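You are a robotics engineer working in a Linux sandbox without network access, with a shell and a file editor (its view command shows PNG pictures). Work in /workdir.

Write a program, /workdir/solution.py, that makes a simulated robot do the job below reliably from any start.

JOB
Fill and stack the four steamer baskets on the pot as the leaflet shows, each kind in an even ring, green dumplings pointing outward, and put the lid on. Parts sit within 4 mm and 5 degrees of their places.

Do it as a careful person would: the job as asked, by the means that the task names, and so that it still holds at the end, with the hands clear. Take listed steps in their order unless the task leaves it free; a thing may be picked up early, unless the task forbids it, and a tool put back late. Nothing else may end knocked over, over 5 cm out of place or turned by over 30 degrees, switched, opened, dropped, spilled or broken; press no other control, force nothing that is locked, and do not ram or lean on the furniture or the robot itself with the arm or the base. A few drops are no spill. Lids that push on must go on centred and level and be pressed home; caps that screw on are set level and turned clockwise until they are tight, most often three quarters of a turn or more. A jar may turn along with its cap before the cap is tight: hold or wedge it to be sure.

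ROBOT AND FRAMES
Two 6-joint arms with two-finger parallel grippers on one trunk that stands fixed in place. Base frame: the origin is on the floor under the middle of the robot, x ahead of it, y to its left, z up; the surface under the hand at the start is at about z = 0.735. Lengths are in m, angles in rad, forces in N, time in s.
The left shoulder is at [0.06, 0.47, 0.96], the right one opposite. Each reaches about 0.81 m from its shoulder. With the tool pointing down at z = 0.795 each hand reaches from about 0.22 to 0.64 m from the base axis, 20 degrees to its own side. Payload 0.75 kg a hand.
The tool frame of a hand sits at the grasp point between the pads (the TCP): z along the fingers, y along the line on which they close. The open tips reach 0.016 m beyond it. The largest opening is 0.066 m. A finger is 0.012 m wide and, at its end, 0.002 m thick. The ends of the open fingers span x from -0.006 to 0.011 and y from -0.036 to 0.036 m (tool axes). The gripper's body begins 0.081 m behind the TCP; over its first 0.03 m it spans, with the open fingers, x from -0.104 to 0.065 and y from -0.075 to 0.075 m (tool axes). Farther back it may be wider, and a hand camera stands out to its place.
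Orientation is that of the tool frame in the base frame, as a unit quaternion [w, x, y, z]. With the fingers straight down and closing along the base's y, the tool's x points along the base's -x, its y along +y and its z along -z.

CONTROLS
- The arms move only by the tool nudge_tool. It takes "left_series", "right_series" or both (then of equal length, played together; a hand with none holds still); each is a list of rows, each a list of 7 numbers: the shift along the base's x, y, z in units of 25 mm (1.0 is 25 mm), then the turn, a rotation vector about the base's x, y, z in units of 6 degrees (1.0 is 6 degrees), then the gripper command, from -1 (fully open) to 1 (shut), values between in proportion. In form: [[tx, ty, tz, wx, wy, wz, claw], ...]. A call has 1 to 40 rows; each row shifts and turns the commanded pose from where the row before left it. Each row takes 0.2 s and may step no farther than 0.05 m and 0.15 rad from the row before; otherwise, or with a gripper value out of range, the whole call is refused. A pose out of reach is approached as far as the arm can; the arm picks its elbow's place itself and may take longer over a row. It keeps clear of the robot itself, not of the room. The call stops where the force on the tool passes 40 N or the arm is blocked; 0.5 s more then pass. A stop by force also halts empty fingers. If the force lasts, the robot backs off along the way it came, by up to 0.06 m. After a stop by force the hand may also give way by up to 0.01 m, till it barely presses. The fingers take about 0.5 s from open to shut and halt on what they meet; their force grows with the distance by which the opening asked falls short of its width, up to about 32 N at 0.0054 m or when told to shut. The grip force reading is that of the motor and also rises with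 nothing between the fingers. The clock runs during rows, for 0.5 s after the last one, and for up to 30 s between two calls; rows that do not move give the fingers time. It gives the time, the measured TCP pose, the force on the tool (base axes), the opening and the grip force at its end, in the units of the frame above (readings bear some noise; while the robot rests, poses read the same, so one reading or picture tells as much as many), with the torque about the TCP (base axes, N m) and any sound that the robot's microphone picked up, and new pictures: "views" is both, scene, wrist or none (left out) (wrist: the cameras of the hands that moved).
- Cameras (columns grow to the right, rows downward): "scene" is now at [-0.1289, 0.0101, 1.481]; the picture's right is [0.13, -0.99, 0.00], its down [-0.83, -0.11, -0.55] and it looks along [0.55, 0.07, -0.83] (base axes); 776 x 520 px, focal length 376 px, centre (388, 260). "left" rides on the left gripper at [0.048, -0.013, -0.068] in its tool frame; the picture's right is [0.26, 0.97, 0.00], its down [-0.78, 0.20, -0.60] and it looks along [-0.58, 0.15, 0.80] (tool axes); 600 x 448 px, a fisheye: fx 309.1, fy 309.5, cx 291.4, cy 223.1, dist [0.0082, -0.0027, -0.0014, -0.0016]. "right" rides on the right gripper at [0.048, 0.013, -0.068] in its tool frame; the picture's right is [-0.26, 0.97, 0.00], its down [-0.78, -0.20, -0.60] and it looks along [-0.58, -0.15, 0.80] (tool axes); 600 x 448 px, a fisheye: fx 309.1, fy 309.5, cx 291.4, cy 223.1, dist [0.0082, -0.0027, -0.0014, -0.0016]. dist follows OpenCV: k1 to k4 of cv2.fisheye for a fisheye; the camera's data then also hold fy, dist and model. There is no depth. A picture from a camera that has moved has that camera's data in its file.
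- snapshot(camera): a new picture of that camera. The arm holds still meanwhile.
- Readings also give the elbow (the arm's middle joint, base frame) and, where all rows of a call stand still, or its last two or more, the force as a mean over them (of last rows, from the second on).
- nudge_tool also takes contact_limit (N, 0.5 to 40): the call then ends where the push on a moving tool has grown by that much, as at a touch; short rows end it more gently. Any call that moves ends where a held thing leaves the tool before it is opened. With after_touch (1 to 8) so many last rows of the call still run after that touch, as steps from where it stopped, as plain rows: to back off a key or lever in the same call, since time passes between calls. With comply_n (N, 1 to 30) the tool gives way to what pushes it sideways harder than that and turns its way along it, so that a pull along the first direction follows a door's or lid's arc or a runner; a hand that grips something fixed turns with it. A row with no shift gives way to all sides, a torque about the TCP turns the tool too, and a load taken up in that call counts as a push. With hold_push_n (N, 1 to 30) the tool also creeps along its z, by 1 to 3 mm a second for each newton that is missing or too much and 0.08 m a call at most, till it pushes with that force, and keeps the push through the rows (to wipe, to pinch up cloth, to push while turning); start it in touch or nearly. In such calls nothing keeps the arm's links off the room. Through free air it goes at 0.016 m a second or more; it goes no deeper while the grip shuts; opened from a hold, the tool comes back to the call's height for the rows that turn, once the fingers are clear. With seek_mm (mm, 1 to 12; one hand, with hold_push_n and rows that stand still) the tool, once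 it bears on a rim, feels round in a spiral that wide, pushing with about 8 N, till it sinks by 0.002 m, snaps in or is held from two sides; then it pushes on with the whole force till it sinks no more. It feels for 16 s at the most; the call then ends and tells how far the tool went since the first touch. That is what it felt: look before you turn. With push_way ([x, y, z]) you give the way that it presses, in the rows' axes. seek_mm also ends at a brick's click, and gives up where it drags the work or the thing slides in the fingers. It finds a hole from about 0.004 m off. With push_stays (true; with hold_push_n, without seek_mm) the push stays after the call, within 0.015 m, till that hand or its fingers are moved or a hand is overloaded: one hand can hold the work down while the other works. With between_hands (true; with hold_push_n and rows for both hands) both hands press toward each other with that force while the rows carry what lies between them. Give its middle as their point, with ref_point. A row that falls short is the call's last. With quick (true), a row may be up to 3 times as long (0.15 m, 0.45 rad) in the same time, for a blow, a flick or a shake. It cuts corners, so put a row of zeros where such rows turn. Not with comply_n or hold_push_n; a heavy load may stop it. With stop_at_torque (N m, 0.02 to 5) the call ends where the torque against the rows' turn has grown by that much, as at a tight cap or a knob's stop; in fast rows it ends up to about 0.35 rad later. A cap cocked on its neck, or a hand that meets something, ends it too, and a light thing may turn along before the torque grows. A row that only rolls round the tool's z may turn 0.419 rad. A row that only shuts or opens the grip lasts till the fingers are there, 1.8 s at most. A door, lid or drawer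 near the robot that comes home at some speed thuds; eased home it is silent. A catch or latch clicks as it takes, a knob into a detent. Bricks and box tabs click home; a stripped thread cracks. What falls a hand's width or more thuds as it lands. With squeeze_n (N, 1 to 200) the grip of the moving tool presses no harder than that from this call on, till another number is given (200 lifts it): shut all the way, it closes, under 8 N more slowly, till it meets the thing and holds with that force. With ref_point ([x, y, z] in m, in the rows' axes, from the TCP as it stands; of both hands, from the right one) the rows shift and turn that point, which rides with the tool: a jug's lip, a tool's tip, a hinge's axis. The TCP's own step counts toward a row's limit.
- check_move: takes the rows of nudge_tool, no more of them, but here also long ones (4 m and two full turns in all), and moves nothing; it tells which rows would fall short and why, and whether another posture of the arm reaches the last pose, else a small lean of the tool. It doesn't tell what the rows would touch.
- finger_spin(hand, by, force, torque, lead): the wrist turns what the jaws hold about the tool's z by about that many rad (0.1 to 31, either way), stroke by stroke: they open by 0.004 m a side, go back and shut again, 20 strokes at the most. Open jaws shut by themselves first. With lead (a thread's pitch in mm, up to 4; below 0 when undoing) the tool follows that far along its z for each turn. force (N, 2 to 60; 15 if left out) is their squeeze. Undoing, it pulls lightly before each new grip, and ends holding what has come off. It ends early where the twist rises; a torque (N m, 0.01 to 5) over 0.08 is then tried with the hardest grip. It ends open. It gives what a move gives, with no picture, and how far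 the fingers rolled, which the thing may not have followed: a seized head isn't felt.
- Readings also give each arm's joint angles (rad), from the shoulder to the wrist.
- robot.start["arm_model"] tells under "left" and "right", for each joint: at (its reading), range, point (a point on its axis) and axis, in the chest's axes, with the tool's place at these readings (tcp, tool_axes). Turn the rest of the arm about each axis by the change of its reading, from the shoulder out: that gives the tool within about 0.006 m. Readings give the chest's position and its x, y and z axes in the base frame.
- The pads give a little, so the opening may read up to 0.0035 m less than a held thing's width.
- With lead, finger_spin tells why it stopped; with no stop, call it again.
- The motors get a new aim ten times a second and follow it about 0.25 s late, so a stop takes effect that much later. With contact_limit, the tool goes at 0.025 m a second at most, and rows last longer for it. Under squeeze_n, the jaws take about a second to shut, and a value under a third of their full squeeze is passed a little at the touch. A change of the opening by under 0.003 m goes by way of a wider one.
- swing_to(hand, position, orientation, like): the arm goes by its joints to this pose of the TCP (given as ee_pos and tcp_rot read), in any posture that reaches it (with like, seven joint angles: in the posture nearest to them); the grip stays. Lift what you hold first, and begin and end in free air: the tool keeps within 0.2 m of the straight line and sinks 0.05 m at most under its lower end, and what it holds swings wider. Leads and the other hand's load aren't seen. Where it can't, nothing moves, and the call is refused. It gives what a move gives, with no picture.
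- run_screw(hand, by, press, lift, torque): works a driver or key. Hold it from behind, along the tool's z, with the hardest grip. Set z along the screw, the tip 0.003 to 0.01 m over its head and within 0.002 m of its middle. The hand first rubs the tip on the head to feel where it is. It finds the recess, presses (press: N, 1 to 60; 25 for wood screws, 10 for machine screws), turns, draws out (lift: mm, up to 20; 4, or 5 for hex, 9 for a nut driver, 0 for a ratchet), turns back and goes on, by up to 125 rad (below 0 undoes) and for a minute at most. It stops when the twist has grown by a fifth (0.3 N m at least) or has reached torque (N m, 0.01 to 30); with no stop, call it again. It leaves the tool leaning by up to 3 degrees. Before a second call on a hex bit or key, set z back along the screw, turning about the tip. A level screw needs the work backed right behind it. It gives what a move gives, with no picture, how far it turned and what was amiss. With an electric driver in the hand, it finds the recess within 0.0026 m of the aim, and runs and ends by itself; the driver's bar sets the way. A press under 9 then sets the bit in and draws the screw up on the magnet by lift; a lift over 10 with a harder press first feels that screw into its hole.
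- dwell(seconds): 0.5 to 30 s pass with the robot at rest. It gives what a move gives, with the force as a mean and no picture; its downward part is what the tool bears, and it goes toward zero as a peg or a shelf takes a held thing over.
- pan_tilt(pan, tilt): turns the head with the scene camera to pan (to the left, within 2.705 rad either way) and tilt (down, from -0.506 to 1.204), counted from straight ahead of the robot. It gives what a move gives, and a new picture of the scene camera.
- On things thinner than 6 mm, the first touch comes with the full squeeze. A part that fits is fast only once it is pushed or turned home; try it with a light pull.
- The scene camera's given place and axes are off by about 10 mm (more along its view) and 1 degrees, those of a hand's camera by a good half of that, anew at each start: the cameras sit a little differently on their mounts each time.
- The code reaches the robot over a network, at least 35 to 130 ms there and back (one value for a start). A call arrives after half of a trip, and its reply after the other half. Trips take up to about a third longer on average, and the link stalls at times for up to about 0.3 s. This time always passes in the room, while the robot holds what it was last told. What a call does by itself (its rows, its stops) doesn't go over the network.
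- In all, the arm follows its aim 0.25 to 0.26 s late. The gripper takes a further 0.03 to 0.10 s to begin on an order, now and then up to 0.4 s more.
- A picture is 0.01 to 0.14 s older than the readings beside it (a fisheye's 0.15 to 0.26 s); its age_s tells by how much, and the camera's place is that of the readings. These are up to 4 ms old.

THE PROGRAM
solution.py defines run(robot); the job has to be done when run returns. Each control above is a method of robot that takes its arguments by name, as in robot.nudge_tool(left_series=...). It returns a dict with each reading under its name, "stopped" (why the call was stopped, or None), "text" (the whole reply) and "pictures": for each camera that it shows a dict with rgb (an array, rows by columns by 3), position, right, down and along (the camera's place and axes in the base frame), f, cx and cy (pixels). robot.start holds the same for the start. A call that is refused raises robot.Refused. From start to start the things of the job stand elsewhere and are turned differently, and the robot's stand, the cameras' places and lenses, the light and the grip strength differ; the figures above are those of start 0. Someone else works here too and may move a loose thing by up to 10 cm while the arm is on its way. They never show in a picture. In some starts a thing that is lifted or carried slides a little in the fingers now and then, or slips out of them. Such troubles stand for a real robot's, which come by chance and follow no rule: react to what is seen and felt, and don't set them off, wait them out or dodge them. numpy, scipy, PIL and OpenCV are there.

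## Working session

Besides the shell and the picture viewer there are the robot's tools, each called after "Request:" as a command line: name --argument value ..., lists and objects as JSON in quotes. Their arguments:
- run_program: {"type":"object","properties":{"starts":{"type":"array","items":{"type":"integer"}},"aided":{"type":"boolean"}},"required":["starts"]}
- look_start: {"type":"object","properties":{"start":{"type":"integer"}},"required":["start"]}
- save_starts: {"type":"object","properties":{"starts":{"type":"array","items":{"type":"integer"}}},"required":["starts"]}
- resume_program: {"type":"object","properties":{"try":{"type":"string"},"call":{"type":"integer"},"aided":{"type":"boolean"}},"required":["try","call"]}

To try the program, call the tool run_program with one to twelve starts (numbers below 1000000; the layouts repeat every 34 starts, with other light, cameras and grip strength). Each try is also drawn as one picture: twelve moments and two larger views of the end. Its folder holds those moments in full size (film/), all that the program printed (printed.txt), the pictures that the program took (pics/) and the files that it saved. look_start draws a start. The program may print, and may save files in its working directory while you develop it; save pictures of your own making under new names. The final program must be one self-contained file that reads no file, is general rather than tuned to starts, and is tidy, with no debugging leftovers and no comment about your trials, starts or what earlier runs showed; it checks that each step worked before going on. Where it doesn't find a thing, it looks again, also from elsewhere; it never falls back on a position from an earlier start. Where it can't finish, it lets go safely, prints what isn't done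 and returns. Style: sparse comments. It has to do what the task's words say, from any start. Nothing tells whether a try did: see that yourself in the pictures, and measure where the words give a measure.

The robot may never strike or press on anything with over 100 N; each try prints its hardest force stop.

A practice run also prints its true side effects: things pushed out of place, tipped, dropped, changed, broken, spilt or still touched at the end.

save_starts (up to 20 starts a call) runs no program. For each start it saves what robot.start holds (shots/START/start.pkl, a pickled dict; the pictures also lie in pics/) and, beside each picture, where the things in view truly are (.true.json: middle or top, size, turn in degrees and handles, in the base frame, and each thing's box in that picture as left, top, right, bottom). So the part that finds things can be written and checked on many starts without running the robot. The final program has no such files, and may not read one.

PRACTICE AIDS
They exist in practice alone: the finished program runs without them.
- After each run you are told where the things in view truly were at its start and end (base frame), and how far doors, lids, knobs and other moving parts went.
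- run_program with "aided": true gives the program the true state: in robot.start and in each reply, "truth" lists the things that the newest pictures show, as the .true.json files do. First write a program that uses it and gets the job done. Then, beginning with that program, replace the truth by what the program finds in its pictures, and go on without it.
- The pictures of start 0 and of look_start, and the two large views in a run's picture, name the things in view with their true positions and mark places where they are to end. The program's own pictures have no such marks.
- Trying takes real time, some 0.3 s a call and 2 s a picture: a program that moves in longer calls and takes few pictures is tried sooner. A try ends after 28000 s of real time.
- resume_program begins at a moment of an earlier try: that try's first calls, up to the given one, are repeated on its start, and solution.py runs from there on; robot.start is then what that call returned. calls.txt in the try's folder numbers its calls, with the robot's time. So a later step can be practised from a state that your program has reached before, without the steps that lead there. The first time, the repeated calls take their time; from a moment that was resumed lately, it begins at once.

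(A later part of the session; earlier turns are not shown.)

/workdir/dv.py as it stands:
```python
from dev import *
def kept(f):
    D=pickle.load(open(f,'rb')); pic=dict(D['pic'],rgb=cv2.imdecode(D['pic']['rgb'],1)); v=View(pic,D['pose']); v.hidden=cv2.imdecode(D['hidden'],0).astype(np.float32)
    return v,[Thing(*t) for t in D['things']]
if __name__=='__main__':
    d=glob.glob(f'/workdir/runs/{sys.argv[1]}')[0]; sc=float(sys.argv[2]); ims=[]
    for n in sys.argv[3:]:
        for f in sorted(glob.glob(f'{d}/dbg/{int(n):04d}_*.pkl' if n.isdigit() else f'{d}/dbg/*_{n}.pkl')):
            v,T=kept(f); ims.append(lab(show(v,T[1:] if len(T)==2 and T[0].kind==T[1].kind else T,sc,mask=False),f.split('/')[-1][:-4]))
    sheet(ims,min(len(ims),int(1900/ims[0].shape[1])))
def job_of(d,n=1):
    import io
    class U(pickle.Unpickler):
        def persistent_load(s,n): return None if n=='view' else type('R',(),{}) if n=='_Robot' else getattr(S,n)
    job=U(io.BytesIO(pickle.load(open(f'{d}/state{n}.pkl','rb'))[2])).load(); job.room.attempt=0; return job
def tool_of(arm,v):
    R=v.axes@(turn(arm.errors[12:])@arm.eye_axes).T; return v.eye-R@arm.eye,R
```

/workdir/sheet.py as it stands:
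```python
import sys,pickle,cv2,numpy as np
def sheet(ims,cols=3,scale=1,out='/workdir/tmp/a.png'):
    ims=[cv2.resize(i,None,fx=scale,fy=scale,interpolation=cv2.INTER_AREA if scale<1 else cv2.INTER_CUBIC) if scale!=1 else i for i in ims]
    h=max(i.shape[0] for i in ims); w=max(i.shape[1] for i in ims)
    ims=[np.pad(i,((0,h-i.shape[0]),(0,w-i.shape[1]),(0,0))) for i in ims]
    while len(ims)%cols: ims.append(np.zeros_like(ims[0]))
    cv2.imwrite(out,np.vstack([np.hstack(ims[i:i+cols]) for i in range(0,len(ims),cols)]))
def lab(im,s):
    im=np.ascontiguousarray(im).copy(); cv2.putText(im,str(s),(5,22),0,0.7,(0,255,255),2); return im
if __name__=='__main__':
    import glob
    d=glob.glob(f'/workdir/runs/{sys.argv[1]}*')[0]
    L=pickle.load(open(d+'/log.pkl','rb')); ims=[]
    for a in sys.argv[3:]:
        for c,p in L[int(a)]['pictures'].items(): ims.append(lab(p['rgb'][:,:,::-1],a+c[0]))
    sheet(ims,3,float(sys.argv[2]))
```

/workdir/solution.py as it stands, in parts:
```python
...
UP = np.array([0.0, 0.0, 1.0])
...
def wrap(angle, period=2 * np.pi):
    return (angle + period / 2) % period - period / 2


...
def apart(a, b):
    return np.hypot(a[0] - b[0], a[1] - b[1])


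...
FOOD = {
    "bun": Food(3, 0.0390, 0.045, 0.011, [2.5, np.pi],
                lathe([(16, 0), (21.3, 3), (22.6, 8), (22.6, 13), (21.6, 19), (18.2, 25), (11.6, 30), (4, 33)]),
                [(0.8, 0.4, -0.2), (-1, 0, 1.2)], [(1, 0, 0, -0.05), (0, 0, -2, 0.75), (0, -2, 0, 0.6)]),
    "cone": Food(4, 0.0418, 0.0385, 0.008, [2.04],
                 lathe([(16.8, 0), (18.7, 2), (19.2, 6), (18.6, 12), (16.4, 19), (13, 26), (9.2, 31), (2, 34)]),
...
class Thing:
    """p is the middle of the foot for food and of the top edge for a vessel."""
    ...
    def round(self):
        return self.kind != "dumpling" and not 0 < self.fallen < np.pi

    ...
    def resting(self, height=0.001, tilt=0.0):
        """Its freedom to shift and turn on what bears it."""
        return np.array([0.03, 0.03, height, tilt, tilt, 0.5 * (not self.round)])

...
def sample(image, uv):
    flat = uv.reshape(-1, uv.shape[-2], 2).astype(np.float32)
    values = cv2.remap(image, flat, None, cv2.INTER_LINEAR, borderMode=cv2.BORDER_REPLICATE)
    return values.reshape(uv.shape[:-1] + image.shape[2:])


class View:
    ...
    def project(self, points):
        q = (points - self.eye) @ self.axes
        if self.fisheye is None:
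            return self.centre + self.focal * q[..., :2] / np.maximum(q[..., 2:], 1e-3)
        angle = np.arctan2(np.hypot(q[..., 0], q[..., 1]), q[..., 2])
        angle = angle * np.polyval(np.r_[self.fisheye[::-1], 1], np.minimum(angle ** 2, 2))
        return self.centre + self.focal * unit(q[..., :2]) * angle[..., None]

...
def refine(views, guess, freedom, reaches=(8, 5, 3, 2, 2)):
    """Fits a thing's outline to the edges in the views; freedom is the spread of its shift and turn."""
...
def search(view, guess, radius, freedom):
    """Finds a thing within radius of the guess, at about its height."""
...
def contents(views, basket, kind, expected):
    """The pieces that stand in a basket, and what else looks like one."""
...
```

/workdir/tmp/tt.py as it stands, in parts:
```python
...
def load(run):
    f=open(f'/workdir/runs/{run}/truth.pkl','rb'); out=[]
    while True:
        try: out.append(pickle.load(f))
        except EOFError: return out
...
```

Request:
run_program --starts '[101,138,175,212,249,286,323,360,397,434]' --aided false

```text
start 101: the program ran to its end; ended at 1872 s after 1129 calls; force stops 0; side effects: none; picture: runs/047_start101/film.png
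truly, at the start (base frame, m): steamer pot middle [0.542, 0.125, 0.784], turned -90.0 degrees; bamboo steamer basket middle [0.378, 0.487, 0.774], turned -90.0 degrees; frozen white bun middle [0.309, -0.044, 0.763], turned 175.0 degrees; frozen white bun middle [0.348, -0.288, 0.763], turned -13.0 degrees; frozen white bun middle [0.311, -0.111, 0.763], turned -101.0 degrees; bamboo steamer basket middle [0.378, 0.307, 0.774], turned -53.0 degrees; frozen yellow corn cone middle [0.443, -0.017, 0.764], turned -102.0 degrees; frozen yellow corn cone middle [0.42, -0.115, 0.764], turned -3.0 degrees; frozen yellow corn cone middle [0.42, -0.195, 0.764], turned -9.0 degrees; frozen yellow corn cone middle [0.42, -0.275, 0.764], turned -3.0 degrees; bamboo steamer basket middle [0.602, 0.569, 0.774], turned 4.0 degrees; frozen green dumpling middle [0.514, -0.019, 0.761], turned -31.0 degrees; frozen green dumpling middle [0.5, -0.115, 0.761], turned 6.0 degrees; frozen green dumpling middle [0.5, -0.195, 0.761], turned -5.0 degrees; frozen green dumpling middle [0.5, -0.275, 0.761], turned -9.0 degrees; bamboo steamer basket middle [0.556, 0.307, 0.774], turned 21.0 degrees
truly, at the end (base frame, m): steamer pot middle [0.369, 0.281, 0.784], turned -90.0 degrees; bamboo steamer basket middle [0.371, 0.283, 0.986], turned -90.0 degrees; bamboo steamer basket middle [0.368, 0.282, 0.842], turned -90.0 degrees; bamboo steamer basket middle [0.369, 0.283, 0.938], turned -90.0 degrees; bamboo steamer basket middle [0.369, 0.283, 0.89], turned -90.0 degrees; woven steamer lid middle [0.37, 0.283, 1.036], turned -60.0 degrees; red tea towel middle [0.409, -0.488, 0.761], its own corners [[0.364, -0.528, 0.749], [0.416, -0.583, 0.742], [0.481, -0.492, 0.742], [0.434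, -0.377, 0.742]], 15% lying open; bamboo box middle [0.51, -0.485, 0.768], turned -90.0 degrees; green napkin middle [0.612, -0.51, 0.758], its own corners [[0.587, -0.494, 0.742], [0.548, -0.458, 0.758], [0.567, -0.493, 0.766], [0.668, -0.602, 0.742]], 21% lying open
add_piece: the left hand can't get at the dumpling
All four baskets are filled and stacked, and the lid is on.

start 138: the program ran to its end; ended at 2566 s after 1715 calls; force stops 0; side effects: none; picture: runs/047_start138/film.png
truly, at the start (base frame, m): steamer pot middle [0.542, 0.125, 0.784], turned -90.0 degrees; bamboo steamer basket middle [0.354, 0.536, 0.774], turned -163.0 degrees; frozen white bun middle [0.34, -0.035, 0.763], turned 0.0 degrees; frozen white bun middle [0.324, -0.11, 0.763], turned -157.0 degrees; frozen white bun middle [0.34, -0.195, 0.763], turned -5.0 degrees; bamboo steamer basket middle [0.378, 0.307, 0.774], turned -53.0 degrees; frozen yellow corn cone middle [0.42, -0.035, 0.764], turned 8.0 degrees; frozen yellow corn cone middle [0.42, -0.115, 0.764], turned -3.0 degrees; frozen yellow corn cone middle [0.42, -0.195, 0.764], turned -9.0 degrees; frozen yellow corn cone middle [0.42, -0.275, 0.764], turned -3.0 degrees; bamboo steamer basket middle [0.619, 0.531, 0.774], turned 17.0 degrees; frozen green dumpling middle [0.517, -0.02, 0.761], turned 148.0 degrees; frozen green dumpling middle [0.53, -0.131, 0.761], turned 103.0 degrees; frozen green dumpling middle [0.594, -0.035, 0.761], turned 48.0 degrees; frozen green dumpling middle [0.579, -0.219, 0.761], turned -165.0 degrees; bamboo steamer basket middle [0.556, 0.307, 0.774], turned 21.0 degrees
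truly, at the end (base frame, m): steamer pot middle [0.375, 0.306, 0.784], turned -90.0 degrees; bamboo steamer basket middle [0.373, 0.305, 0.986], turned -89.0 degrees; bamboo steamer basket middle [0.375, 0.306, 0.842], turned -91.0 degrees; bamboo steamer basket middle [0.374, 0.305, 0.938], turned -91.0 degrees; bamboo steamer basket middle [0.374, 0.305, 0.89], turned -91.0 degrees; woven steamer lid middle [0.374, 0.306, 1.036], turned -60.0 degrees; red tea towel middle [0.409, -0.488, 0.761], its own corners [[0.364, -0.528, 0.749], [0.416, -0.583, 0.742], [0.481, -0.492, 0.742], [0.434, -0.377, 0.742]], 15% lying open; bamboo box middle [0.51, -0.485, 0.768], turned -90.0 degrees; green napkin middle [0.612, -0.51, 0.758], its own corners [[0.587, -0.494, 0.742], [0.548, -0.458, 0.758], [0.567, -0.493, 0.766], [0.668, -0.602, 0.742]], 21% lying open
add_piece: the left hand missed the cone
add_piece: the right hand missed the dumpling
All four baskets are filled and stacked, and the lid is on.

start 175: the program ran to its end; ended at 2987 s after 2094 calls; force stops 0; side effects: none; picture: runs/047_start175/film.png
truly, at the start (base frame, m): steamer pot middle [0.542, 0.025, 0.784], turned -90.0 degrees; bamboo steamer basket middle [0.378, 0.387, 0.774], turned -90.0 degrees; frozen white bun middle [0.297, -0.134, 0.763], turned -30.0 degrees; frozen white bun middle [0.34, -0.215, 0.763], turned -9.0 degrees; frozen white bun middle [0.303, -0.281, 0.763], turned 166.0 degrees; bamboo steamer basket middle [0.378, 0.207, 0.774], turned -53.0 degrees; frozen yellow corn cone middle [0.472, -0.135, 0.764], turned -128.0 degrees; frozen yellow corn cone middle [0.42, -0.215, 0.764], turned -3.0 degrees; frozen yellow corn cone middle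 [0.42, -0.295, 0.764], turned -9.0 degrees; frozen yellow corn cone middle [0.42, -0.375, 0.764], turned -3.0 degrees; bamboo steamer basket middle [0.556, 0.387, 0.774], turned -16.0 degrees; frozen green dumpling middle [0.596, -0.285, 0.761], turned 111.0 degrees; frozen green dumpling middle [0.335, -0.362, 0.761], turned 141.0 degrees; frozen green dumpling middle [0.485, -0.211, 0.761], turned -95.0 degrees; frozen green dumpling middle [0.497, -0.323, 0.761], turned -132.0 degrees; bamboo steamer basket middle [0.556, 0.207, 0.774], turned 21.0 degrees
truly, at the end (base frame, m): steamer pot middle [0.375, 0.178, 0.784], turned -90.0 degrees; bamboo steamer basket middle [0.375, 0.18, 0.986], turned -94.0 degrees; bamboo steamer basket middle [0.376, 0.179, 0.842], turned -93.0 degrees; bamboo steamer basket middle [0.375, 0.178, 0.938], turned -93.0 degrees; bamboo steamer basket middle [0.375, 0.178, 0.89], turned -93.0 degrees; woven steamer lid middle [0.376, 0.181, 1.036], turned -86.0 degrees; red tea towel middle [0.409, -0.588, 0.761], its own corners [[0.364, -0.628, 0.749], [0.416, -0.683, 0.742], [0.481, -0.592, 0.742], [0.434, -0.477, 0.742]], 15% lying open; bamboo box middle [0.51, -0.585, 0.768], turned -90.0 degrees
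add_piece: the right hand missed the cone
add_piece: the cone has left the right hand
add_piece: the cone has left the left hand
All four baskets are filled and stacked, and the lid is on.

start 212: the program ran to its end; ended at 1999 s after 1297 calls; force stops 0; side effects: none; picture: runs/047_start212/film.png
truly, at the start (base frame, m): steamer pot middle [0.542, 0.125, 0.784], turned -90.0 degrees; bamboo steamer basket middle [0.378, 0.487, 0.774], turned -90.0 degrees; frozen white bun middle [0.34, -0.035, 0.763], turned 0.0 degrees; frozen white bun middle [0.306, -0.126, 0.763], turned -111.0 degrees; frozen white bun middle [0.346, -0.208, 0.763], turned -109.0 degrees; bamboo steamer basket middle [0.378, 0.307, 0.774], turned -53.0 degrees; frozen yellow corn cone middle [0.42, -0.049, 0.764], turned 122.0 degrees; frozen yellow corn cone middle [0.42, -0.115, 0.764], turned -3.0 degrees; frozen yellow corn cone middle [0.42, -0.195, 0.764], turned -9.0 degrees; frozen yellow corn cone middle [0.42, -0.275, 0.764], turned -3.0 degrees; bamboo steamer basket middle [0.556, 0.487, 0.774], turned -16.0 degrees; frozen green dumpling middle [0.5, -0.035, 0.761], turned 8.0 degrees; frozen green dumpling middle [0.491, -0.174, 0.761], turned -178.0 degrees; frozen green dumpling middle [0.305, -0.272, 0.761], turned -9.0 degrees; frozen green dumpling middle [0.472, -0.255, 0.761], turned 100.0 degrees; bamboo steamer basket middle [0.556, 0.307, 0.774], turned 21.0 degrees
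truly, at the end (base frame, m): steamer pot middle [0.372, 0.276, 0.784], turned -90.0 degrees; bamboo steamer basket middle [0.371, 0.276, 0.986], turned -90.0 degrees; bamboo steamer basket middle [0.372, 0.277, 0.842], turned -89.0 degrees; bamboo steamer basket middle [0.372, 0.277, 0.938], turned -91.0 degrees; bamboo steamer basket middle [0.372, 0.278, 0.89], turned -90.0 degrees; woven steamer lid middle [0.371, 0.275, 1.036], turned -60.0 degrees; red tea towel middle [0.409, -0.488, 0.761], its own corners [[0.364, -0.528, 0.749], [0.416, -0.583, 0.742], [0.481, -0.492, 0.742], [0.434, -0.377, 0.742]], 15% lying open; bamboo box middle [0.51, -0.485, 0.768], turned -90.0 degrees; green napkin middle [0.612, -0.51, 0.758], its own corners [[0.587, -0.494, 0.742], [0.548, -0.458, 0.758], [0.567, -0.493, 0.766], [0.668, -0.602, 0.742]], 21% lying open
move_vessel: the basket has left the left hand
move_vessel: the left arm was stopped in row 1 (left hand): the held thing left the tool; the commanded pose is now the measured one
All four baskets are filled and stacked, and the lid is on.

start 249: the program ran to its end; ended at 2444 s after 1615 calls; force stops 0; side effects: none; picture: runs/047_start249/film.png
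truly, at the start (base frame, m): steamer pot middle [0.542, 0.075, 0.784], turned -90.0 degrees; bamboo steamer basket middle [0.378, 0.437, 0.774], turned -90.0 degrees; frozen white bun middle [0.293, -0.076, 0.763], turned 8.0 degrees; frozen white bun middle [0.345, -0.229, 0.763], turned 59.0 degrees; frozen white bun middle [0.329, -0.329, 0.763], turned 50.0 degrees; bamboo steamer basket middle [0.378, 0.257, 0.774], turned -53.0 degrees; frozen yellow corn cone middle [0.42, -0.085, 0.764], turned 8.0 degrees; frozen yellow corn cone middle [0.42, -0.165, 0.764], turned -2.0 degrees; frozen yellow corn cone middle [0.42, -0.245, 0.764], turned -9.0 degrees; frozen yellow corn cone middle [0.42, -0.325, 0.764], turned -3.0 degrees; bamboo steamer basket middle [0.556, 0.437, 0.774], turned -16.0 degrees; frozen green dumpling middle [0.499, -0.052, 0.761], turned -180.0 degrees; frozen green dumpling middle [0.533, -0.186, 0.761], turned -4.0 degrees; frozen green dumpling middle [0.329, -0.143, 0.761], turned 82.0 degrees; frozen green dumpling middle [0.509, -0.346, 0.761], turned -41.0 degrees; bamboo steamer basket middle [0.556, 0.257, 0.774], turned 21.0 degrees
truly, at the end (base frame, m): steamer pot middle [0.375, 0.227, 0.784], turned -90.0 degrees; bamboo steamer basket middle [0.375, 0.227, 0.986], turned -91.0 degrees; bamboo steamer basket middle [0.374, 0.227, 0.842], turned -90.0 degrees; bamboo steamer basket middle [0.376, 0.228, 0.938], turned -90.0 degrees; bamboo steamer basket middle [0.374, 0.228, 0.89], turned -90.0 degrees; woven steamer lid middle [0.376, 0.226, 1.036], turned -75.0 degrees; red tea towel middle [0.41, -0.538, 0.761], its own corners [[0.364, -0.578, 0.749], [0.416, -0.633, 0.742], [0.481, -0.542, 0.742], [0.434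, -0.427, 0.742]], 15% lying open; bamboo box middle [0.51, -0.535, 0.768], turned -90.0 degrees; green napkin middle [0.613, -0.56, 0.758], its own corners [[0.587, -0.544, 0.742], [0.548, -0.508, 0.758], [0.567, -0.542, 0.766], [0.668, -0.652, 0.742]], 21% lying open
add_piece: the cone has left the right hand
add_piece: the cone has left the left hand
add_piece: the cone has left the left hand
move_vessel: the basket has left the left hand
move_vessel: the left arm was stopped in row 1 (left hand): the held thing left the tool; the commanded pose is now the measured one
All four baskets are filled and stacked, and the lid is on.

start 286: the program ran to its end; ended at 3478 s after 2460 calls; force stops 0; side effects: none; picture: runs/047_start286/film.png
truly, at the start (base frame, m): steamer pot middle [0.542, 0.125, 0.784], turned -90.0 degrees; bamboo steamer basket middle [0.378, 0.487, 0.774], turned -90.0 degrees; frozen white bun middle [0.307, -0.046, 0.763], turned -8.0 degrees; frozen white bun middle [0.345, -0.297, 0.763], turned -179.0 degrees; frozen white bun middle [0.34, -0.195, 0.763], turned -5.0 degrees; bamboo steamer basket middle [0.378, 0.307, 0.774], turned -53.0 degrees; frozen yellow corn cone middle [0.42, -0.035, 0.764], turned 8.0 degrees; frozen yellow corn cone middle [0.42, -0.115, 0.764], turned -3.0 degrees; frozen yellow corn cone middle [0.42, -0.195, 0.764], turned -9.0 degrees; frozen yellow corn cone middle [0.42, -0.275, 0.764], turned -3.0 degrees; bamboo steamer basket middle [0.592, 0.536, 0.774], turned -73.0 degrees; frozen green dumpling middle [0.483, -0.024, 0.761], turned -24.0 degrees; frozen green dumpling middle [0.537, -0.145, 0.761], turned -31.0 degrees; frozen green dumpling middle [0.521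, -0.216, 0.761], turned 158.0 degrees; frozen green dumpling middle [0.5, -0.275, 0.761], turned -9.0 degrees; bamboo steamer basket middle [0.556, 0.307, 0.774], turned 21.0 degrees
truly, at the end (base frame, m): steamer pot middle [0.376, 0.28, 0.784], turned -90.0 degrees; bamboo steamer basket middle [0.377, 0.28, 0.986], turned -91.0 degrees; bamboo steamer basket middle [0.375, 0.281, 0.842], turned -90.0 degrees; bamboo steamer basket middle [0.377, 0.28, 0.938], turned -91.0 degrees; bamboo steamer basket middle [0.377, 0.281, 0.89], turned -91.0 degrees; woven steamer lid middle [0.376, 0.281, 1.036], turned -90.0 degrees; red tea towel middle [0.409, -0.488, 0.761], its own corners [[0.364, -0.528, 0.749], [0.416, -0.583, 0.742], [0.481, -0.492, 0.742], [0.434, -0.377, 0.742]], 15% lying open; bamboo box middle [0.51, -0.485, 0.768], turned -90.0 degrees; green napkin middle [0.612, -0.51, 0.758], its own corners [[0.587, -0.494, 0.742], [0.548, -0.458, 0.758], [0.567, -0.493, 0.766], [0.668, -0.602, 0.742]], 21% lying open
move_vessel: the left arm was stopped in row 9 (left hand): the held thing left the tool; the commanded pose is now the measured one
add_piece: the cone has left the left hand
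add_piece: the left hand missed the cone
add_piece: the left hand missed the cone
add_piece: the left hand missed the cone
add_piece: the cone has left the right hand
All four baskets are filled and stacked, and the lid is on.

start 323: the program ran to its end; ended at 2281 s after 1394 calls; force stops 0; side effects: none; picture: runs/047_start323/film.png
truly, at the start (base frame, m): steamer pot middle [0.541, 0.121, 0.784], turned -90.0 degrees; bamboo steamer basket middle [0.377, 0.484, 0.774], turned -90.0 degrees; frozen white bun middle [0.353, -0.023, 0.763], turned -76.0 degrees; frozen white bun middle [0.304, -0.099, 0.763], turned -98.0 degrees; frozen white bun middle [0.298, -0.189, 0.763], turned -119.0 degrees; bamboo steamer basket middle [0.377, 0.304, 0.774], turned -53.0 degrees; frozen yellow corn cone middle [0.418, -0.038, 0.764], turned 7.0 degrees; frozen yellow corn cone middle [0.418, -0.118, 0.764], turned -3.0 degrees; frozen yellow corn cone middle [0.418, -0.198, 0.764], turned -9.0 degrees; frozen yellow corn cone middle [0.418, -0.278, 0.764], turned -3.0 degrees; bamboo steamer basket middle [0.555, 0.483, 0.774], turned -16.0 degrees; frozen green dumpling middle [0.498, -0.039, 0.761], turned 8.0 degrees; frozen green dumpling middle [0.478, -0.146, 0.761], turned -117.0 degrees; frozen green dumpling middle [0.334, -0.264, 0.761], turned 86.0 degrees; frozen green dumpling middle [0.498, -0.279, 0.761], turned -9.0 degrees; bamboo steamer basket middle [0.555, 0.303, 0.774], turned 21.0 degrees
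truly, at the end (base frame, m): steamer pot middle [0.373, 0.28, 0.784], turned -89.0 degrees; bamboo steamer basket middle [0.373, 0.275, 0.986], turned -90.0 degrees; bamboo steamer basket middle [0.373, 0.279, 0.842], turned -89.0 degrees; bamboo steamer basket middle [0.372, 0.277, 0.938], turned -89.0 degrees; bamboo steamer basket middle [0.373, 0.278, 0.89], turned -90.0 degrees; woven steamer lid middle [0.373, 0.275, 1.036], turned -74.0 degrees; red tea towel middle [0.409, -0.488, 0.761], its own corners [[0.364, -0.528, 0.749], [0.416, -0.583, 0.742], [0.481, -0.492, 0.742], [0.434, -0.377, 0.742]], 15% lying open; bamboo box middle [0.51, -0.485, 0.768], turned -90.0 degrees; green napkin middle [0.612, -0.51, 0.758], its own corners [[0.587, -0.494, 0.742], [0.548, -0.458, 0.758], [0.567, -0.493, 0.766], [0.668, -0.602, 0.742]], 21% lying open
add_piece: the cone has left the right hand
All four baskets are filled and stacked, and the lid is on.

start 360: the program ran to its end; ended at 2948 s after 1945 calls; force stops 0; side effects: none; picture: runs/047_start360/film.png
truly, at the start (base frame, m): steamer pot middle [0.592, 0.175, 0.784], turned -90.0 degrees; bamboo steamer basket middle [0.424, 0.578, 0.774], turned 4.0 degrees; frozen white bun middle [0.361, 0.034, 0.763], turned -31.0 degrees; frozen white bun middle [0.347, -0.222, 0.763], turned -50.0 degrees; frozen white bun middle [0.39, -0.145, 0.763], turned -5.0 degrees; bamboo steamer basket middle [0.428, 0.357, 0.774], turned -53.0 degrees; frozen yellow corn cone middle [0.47, 0.015, 0.764], turned 8.0 degrees; frozen yellow corn cone middle [0.47, -0.065, 0.764], turned -3.0 degrees; frozen yellow corn cone middle [0.47, -0.145, 0.764], turned -9.0 degrees; frozen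 yellow corn cone middle [0.47, -0.225, 0.764], turned -3.0 degrees; bamboo steamer basket middle [0.679, 0.578, 0.774], turned -89.0 degrees; frozen green dumpling middle [0.55, 0.015, 0.761], turned 8.0 degrees; frozen green dumpling middle [0.354, -0.089, 0.761], turned -170.0 degrees; frozen green dumpling middle [0.563, -0.163, 0.761], turned 180.0 degrees; frozen green dumpling middle [0.629, -0.002, 0.761], turned 42.0 degrees; bamboo steamer basket middle [0.606, 0.357, 0.774], turned 21.0 degrees
truly, at the end (base frame, m): steamer pot middle [0.417, 0.355, 0.784], turned -91.0 degrees; bamboo steamer basket middle [0.419, 0.352, 0.986], turned -93.0 degrees; bamboo steamer basket middle [0.418, 0.354, 0.842], turned -93.0 degrees; bamboo steamer basket middle [0.418, 0.352, 0.938], turned -93.0 degrees; bamboo steamer basket middle [0.419, 0.354, 0.89], turned -92.0 degrees; woven steamer lid middle [0.419, 0.352, 1.036], turned -60.0 degrees; red tea towel middle [0.459, -0.438, 0.761], its own corners [[0.414, -0.478, 0.749], [0.466, -0.533, 0.742], [0.531, -0.442, 0.742], [0.484, -0.327, 0.742]], 15% lying open; bamboo box middle [0.56, -0.435, 0.768], turned -90.0 degrees
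add_piece: the right hand missed the cone
add_piece: the cone has left the left hand
add_piece: the left hand can't get at the dumpling
All four baskets are filled and stacked, and the lid is on.

start 397: the program ran to its end; ended at 1998 s after 1237 calls; force stops 0; side effects: none; picture: runs/047_start397/film.png
truly, at the start (base frame, m): steamer pot middle [0.542, 0.075, 0.784], turned -90.0 degrees; bamboo steamer basket middle [0.378, 0.437, 0.774], turned -90.0 degrees; frozen white bun middle [0.327, -0.07, 0.763], turned -14.0 degrees; frozen white bun middle [0.353, -0.148, 0.763], turned -63.0 degrees; frozen white bun middle [0.319, -0.316, 0.763], turned -30.0 degrees; bamboo steamer basket middle [0.378, 0.257, 0.774], turned -53.0 degrees; frozen yellow corn cone middle [0.42, -0.085, 0.764], turned 8.0 degrees; frozen yellow corn cone middle [0.42, -0.165, 0.764], turned -2.0 degrees; frozen yellow corn cone middle [0.42, -0.245, 0.764], turned -9.0 degrees; frozen yellow corn cone middle [0.42, -0.325, 0.764], turned -3.0 degrees; bamboo steamer basket middle [0.556, 0.437, 0.774], turned -16.0 degrees; frozen green dumpling middle [0.5, -0.085, 0.761], turned 8.0 degrees; frozen green dumpling middle [0.523, -0.154, 0.761], turned -131.0 degrees; frozen green dumpling middle [0.516, -0.221, 0.761], turned 27.0 degrees; frozen green dumpling middle [0.507, -0.306, 0.761], turned -108.0 degrees; bamboo steamer basket middle [0.556, 0.257, 0.774], turned 21.0 degrees
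truly, at the end (base frame, m): steamer pot middle [0.368, 0.227, 0.784], turned -91.0 degrees; bamboo steamer basket middle [0.369, 0.225, 0.986], turned -91.0 degrees; bamboo steamer basket middle [0.368, 0.226, 0.842], turned -91.0 degrees; bamboo steamer basket middle [0.369, 0.225, 0.938], turned -92.0 degrees; bamboo steamer basket middle [0.368, 0.226, 0.89], turned -90.0 degrees; woven steamer lid middle [0.369, 0.223, 1.036], turned -75.0 degrees; red tea towel middle [0.41, -0.538, 0.761], its own corners [[0.364, -0.578, 0.749], [0.416, -0.633, 0.742], [0.481, -0.542, 0.742], [0.434, -0.427, 0.742]], 15% lying open; bamboo box middle [0.51, -0.535, 0.768], turned -90.0 degrees; green napkin middle [0.613, -0.56, 0.758], its own corners [[0.587, -0.544, 0.742], [0.548, -0.508, 0.758], [0.567, -0.542, 0.766], [0.668, -0.652, 0.742]], 21% lying open
add_piece: the left arm has no clear way
All four baskets are filled and stacked, and the lid is on.

start 434: the program ran to its end; ended at 2744 s after 1708 calls; force stops 0; side effects: none; picture: runs/047_start434/film.png
truly, at the start (base frame, m): steamer pot middle [0.539, 0.059, 0.784], turned -90.0 degrees; bamboo steamer basket middle [0.376, 0.421, 0.774], turned -90.0 degrees; frozen white bun middle [0.331, -0.252, 0.763], turned 164.0 degrees; frozen white bun middle [0.336, -0.181, 0.763], turned -9.0 degrees; frozen white bun middle [0.344, -0.331, 0.763], turned -63.0 degrees; bamboo steamer basket middle [0.375, 0.241, 0.774], turned -53.0 degrees; frozen yellow corn cone middle [0.424, -0.109, 0.764], turned -44.0 degrees; frozen yellow corn cone middle [0.416, -0.181, 0.764], turned -3.0 degrees; frozen yellow corn cone middle [0.416, -0.261, 0.764], turned -9.0 degrees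; frozen yellow corn cone middle [0.415, -0.341, 0.764], turned -3.0 degrees; bamboo steamer basket middle [0.624, 0.459, 0.774], turned 18.0 degrees; frozen green dumpling middle [0.496, -0.101, 0.761], turned 8.0 degrees; frozen green dumpling middle [0.357, -0.082, 0.761], turned -58.0 degrees; frozen green dumpling middle [0.491, -0.284, 0.761], turned 93.0 degrees; frozen green dumpling middle [0.611, -0.188, 0.761], turned -85.0 degrees; bamboo steamer basket middle [0.553, 0.241, 0.774], turned 21.0 degrees
truly, at the end (base frame, m): steamer pot middle [0.369, 0.215, 0.784], turned -92.0 degrees; bamboo steamer basket middle [0.368, 0.215, 0.986], turned -93.0 degrees; bamboo steamer basket middle [0.369, 0.215, 0.842], turned -93.0 degrees; bamboo steamer basket middle [0.369, 0.214, 0.938], turned -92.0 degrees; bamboo steamer basket middle [0.369, 0.215, 0.89], turned -93.0 degrees; woven steamer lid middle [0.368, 0.214, 1.036], turned -90.0 degrees; red tea towel middle [0.409, -0.588, 0.761], its own corners [[0.364, -0.628, 0.749], [0.416, -0.683, 0.742], [0.481, -0.592, 0.742], [0.434, -0.477, 0.742]], 15% lying open; bamboo box middle [0.51, -0.585, 0.768], turned -90.0 degrees
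move_vessel: the basket has slid in the fingers
add_piece: the left arm was stopped in row 6 (left hand): the held thing left the tool; the commanded pose is now the measured one
add_piece: the cone has left the right hand
add_piece: the cone has left the left hand
add_piece: the left hand missed the cone
add_piece: something is in the left hand's way
All four baskets are filled and stacked, and the lid is on.
```

```bash
cd /workdir; cmp solution.py runs/047_start101/solution.py && echo same; cat > tmp/fin.py <<'E'
import sys,json; sys.path.insert(0,'.')
from dv import *
POT={101:(.369,.281,-90),138:(.375,.306,-90),175:(.375,.178,-90),212:(.372,.276,-90),249:(.375,.227,-90),286:(.376,.28,-90),323:(.373,.28,-89),360:(.417,.355,-91),397:(.368,.227,-91),434:(.369,.215,-92)}
for s in map(int,sys.argv[1:]):
    fs=sorted(glob.glob(f'runs/047_start{s}/pics/*_left.json'),key=lambda f:-int(f.split('/')[-1].split('_')[0]))
    J=[(f,json.load(open(f))) for f in fs]; out=[]; ims=[]
    for k,kind in enumerate(FOOD):
        c=np.array([*POT[s][:2],0.8705+0.048*k]); res=kind+' NOT FOUND'; im=np.zeros((190,190,3),np.uint8)
        for f,j in J:
            e=np.array(j['position'])
            if apart(e,c)>0.11 or abs(e[2]-c[2]-0.158)>0.025: continue
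            v=View(dict(j,rgb=cv2.imread(f[:-4]+'png')[:,:,::-1].copy()))
            b=Thing('basket',c); fit=search(v,b,0.04,b.resting(0.02,0.1))
            if fit.quality<0.6: continue
            b=refine([v],fit.thing,b.resting(0.02,0.1),(3,2,2)).thing
            v.eye,v.axes=c+b.R.T@(v.eye-b.p),b.R.T@v.axes; b=Thing('basket',c)
            found,doubt=contents([v],b,kind,[]); n=FOOD[kind].count
            P=found+[p for p in doubt if not p.fallen]
            if len(P)!=n: continue
            z=np.array([complex(*(p.p-c)[:2]) for p in P]); ph=np.angle((z**n).sum())/n
            a=ph+np.round((np.angle(z)-ph)/(2*np.pi/n))*2*np.pi/n
            err=np.abs(z-FOOD[kind].ring*np.exp(1j*a)).max()*1000
            res='%s#%s %d %.1fmm'%(kind[0],f.split('/')[-1].split('_')[0],len(found),err)
            if kind=='dumpling': res+=' %.1fdeg'%np.degrees(max(abs(wrap(p.yaw-x,np.pi)) for p,x in zip(P,a)))
            t=np.linspace(-0.085,0.085,190); g=np.stack(np.meshgrid(-t,-t,[0.],indexing='ij'),-1)[:,:,0]+c-0.028*UP
            im=lab(np.ascontiguousarray(sample(v.rgb,v.project(g))[:,:,::-1]),s); break
        out.append(res); ims.append(im)
    cv2.imwrite(f'tmp/fin{s}.png',np.vstack(ims)); print(s,' | '.join(out),flush=True)
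E
(timeout 90 python3 tmp/fin.py 101 138 175 212 249 & timeout 90 python3 tmp/fin.py 286 323 360 397 434; wait); python3 -c "
import cv2,glob,numpy as np
cv2.imwrite('/workdir/tmp/a.png',np.hstack([cv2.imread(f) for f in sorted(glob.glob('/workdir/tmp/fin[0-9]*.png'))]))"
```

```text
same
286 b#255 3 1.3mm | c#2170 3 3.0mm | d#2350 4 1.3mm 2.3deg | p#2503 4 1.6mm
101 b#260 3 1.7mm | c#763 4 1.3mm | d#984 4 1.6mm 1.4deg | p#1157 4 1.8mm
323 b#244 3 0.9mm | c#1073 4 1.1mm | d#1263 4 1.9mm 1.9deg | p#1427 4 1.1mm
138 b#241 3 0.9mm | c#1362 4 0.7mm | d#1594 4 1.8mm 1.9deg | p#1750 4 1.2mm
175 b#306 3 1.4mm | c#1776 4 1.3mm | d#1963 4 1.0mm 2.7deg | p#2134 4 1.8mm
360 b#250 3 0.8mm | c#1590 4 1.8mm | d#1806 4 1.0mm 1.9deg | p#1978 4 0.7mm
212 b#260 3 3.0mm | c#950 4 1.0mm | d#1164 4 1.2mm 3.6deg | p#1324 4 1.2mm
397 b#253 3 1.9mm | c#919 4 1.5mm | d#1100 4 1.3mm 2.0deg | p#1270 4 1.0mm
249 b#267 3 1.8mm | c#1312 4 1.2mm | d#1494 4 1.6mm 1.7deg | p#1652 4 1.0mm
434 bun NOT FOUND | c#1379 4 1.2mm | d#1551 4 1.2mm 1.8deg | p#1739 4 1.3mm
```

View /workdir/tmp/a.png

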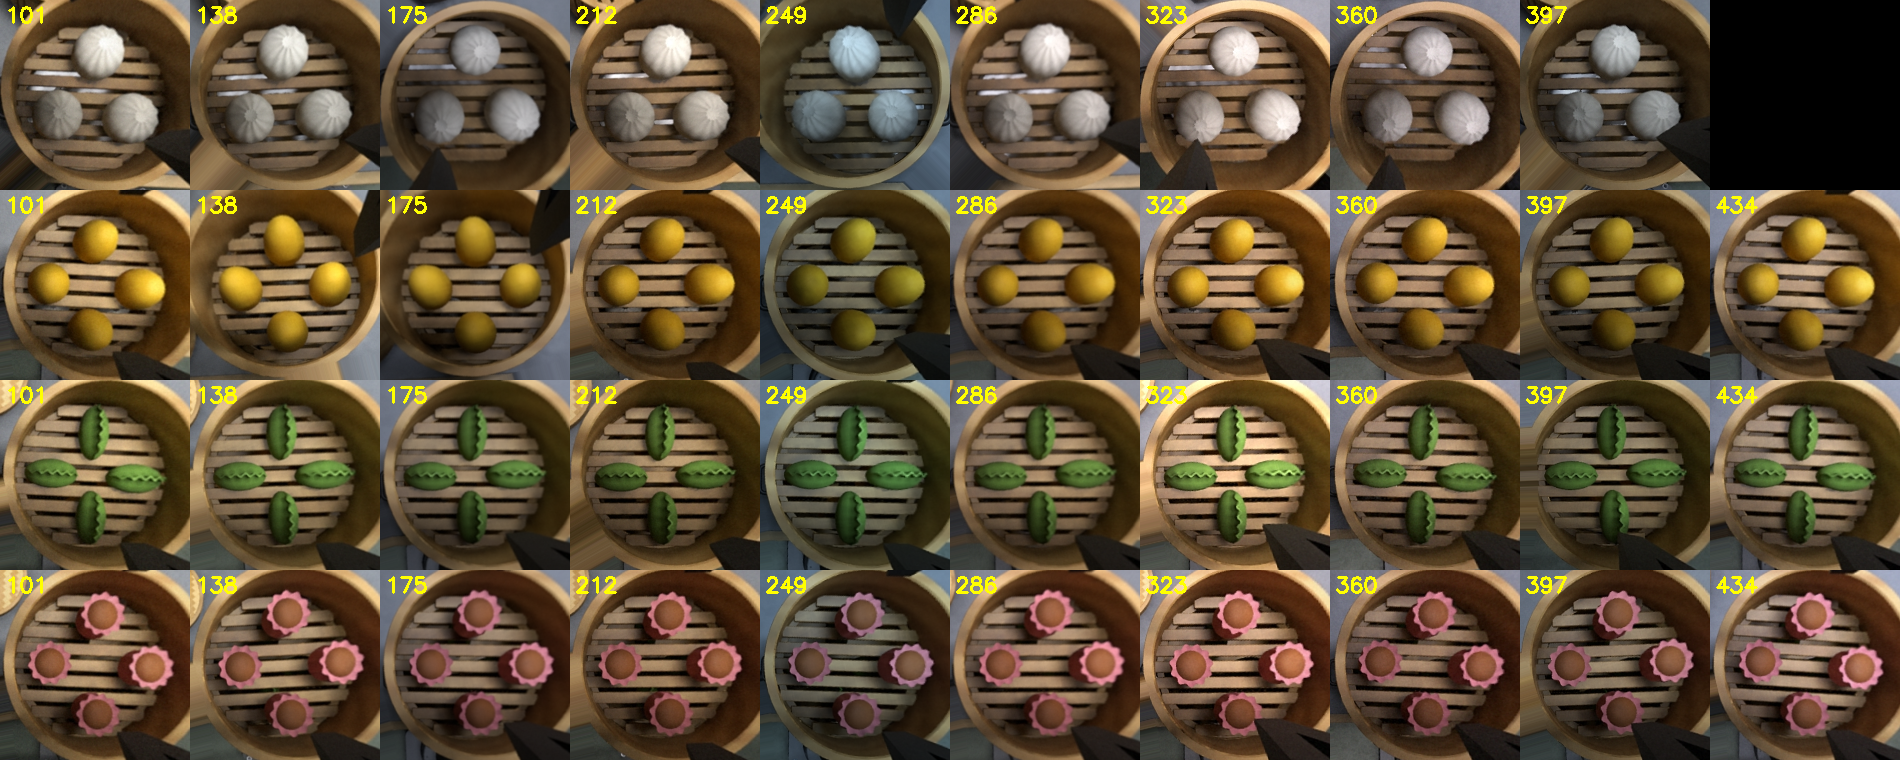

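```bash
cd /workdir; sed -e 's/apart(e,c)>0.11 or abs(e\[2\]-c\[2\]-0.158)>0.025/k>0 or apart(e,c)>0.16 or abs(e[2]-c[2]-0.17)>0.06/' -e 's/search(v,b,0.04,/search(v,b,0.06,/' -e 's/if len(P)!=n: continue/print(f[-14:],len(found),len(doubt),e.round(3)) if int(f.split("\/")[-1].split("_")[0])<420 else 0\n            if len(P)!=n: continue/' tmp/fin.py > tmp/fin2.py; timeout 60 python3 tmp/fin2.py 434 | tail -15; python3 - <<'E'
import glob,json,cv2,numpy as np,sys
sys.path.insert(0,'/workdir')
from sheet import sheet,lab
fs=[f for f in glob.glob('/workdir/runs/047_start434/pics/*_left.png') if 200<int(f.split('/')[-1].split('_')[0])<400]
fs.sort(key=lambda f:int(f.split('/')[-1].split('_')[0]))
sheet([lab(cv2.resize(cv2.imread(f),(300,224)),f.split('/')[-1][:4]) for f in fs[:30]],6)
E
```

```text
/401_left.json 3 0 [0.328 0.269 1.028]
434 b#401 3 1.2mm | cone NOT FOUND | dumpling NOT FOUND | purse NOT FOUND
```

View /workdir/tmp/a.png

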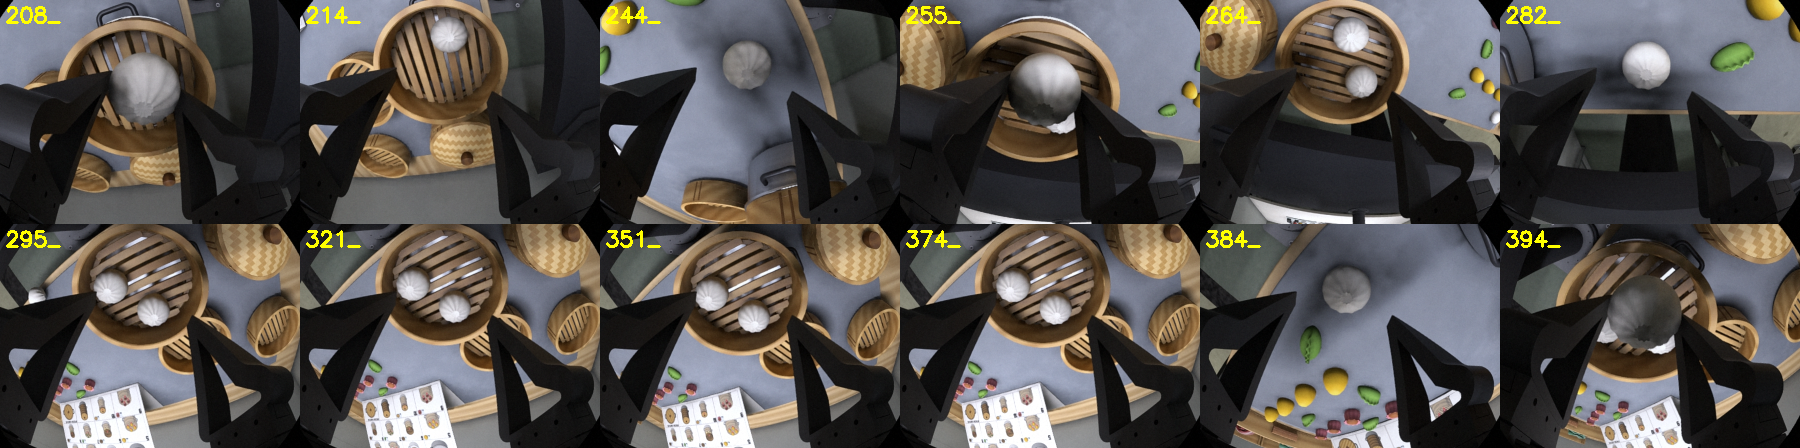

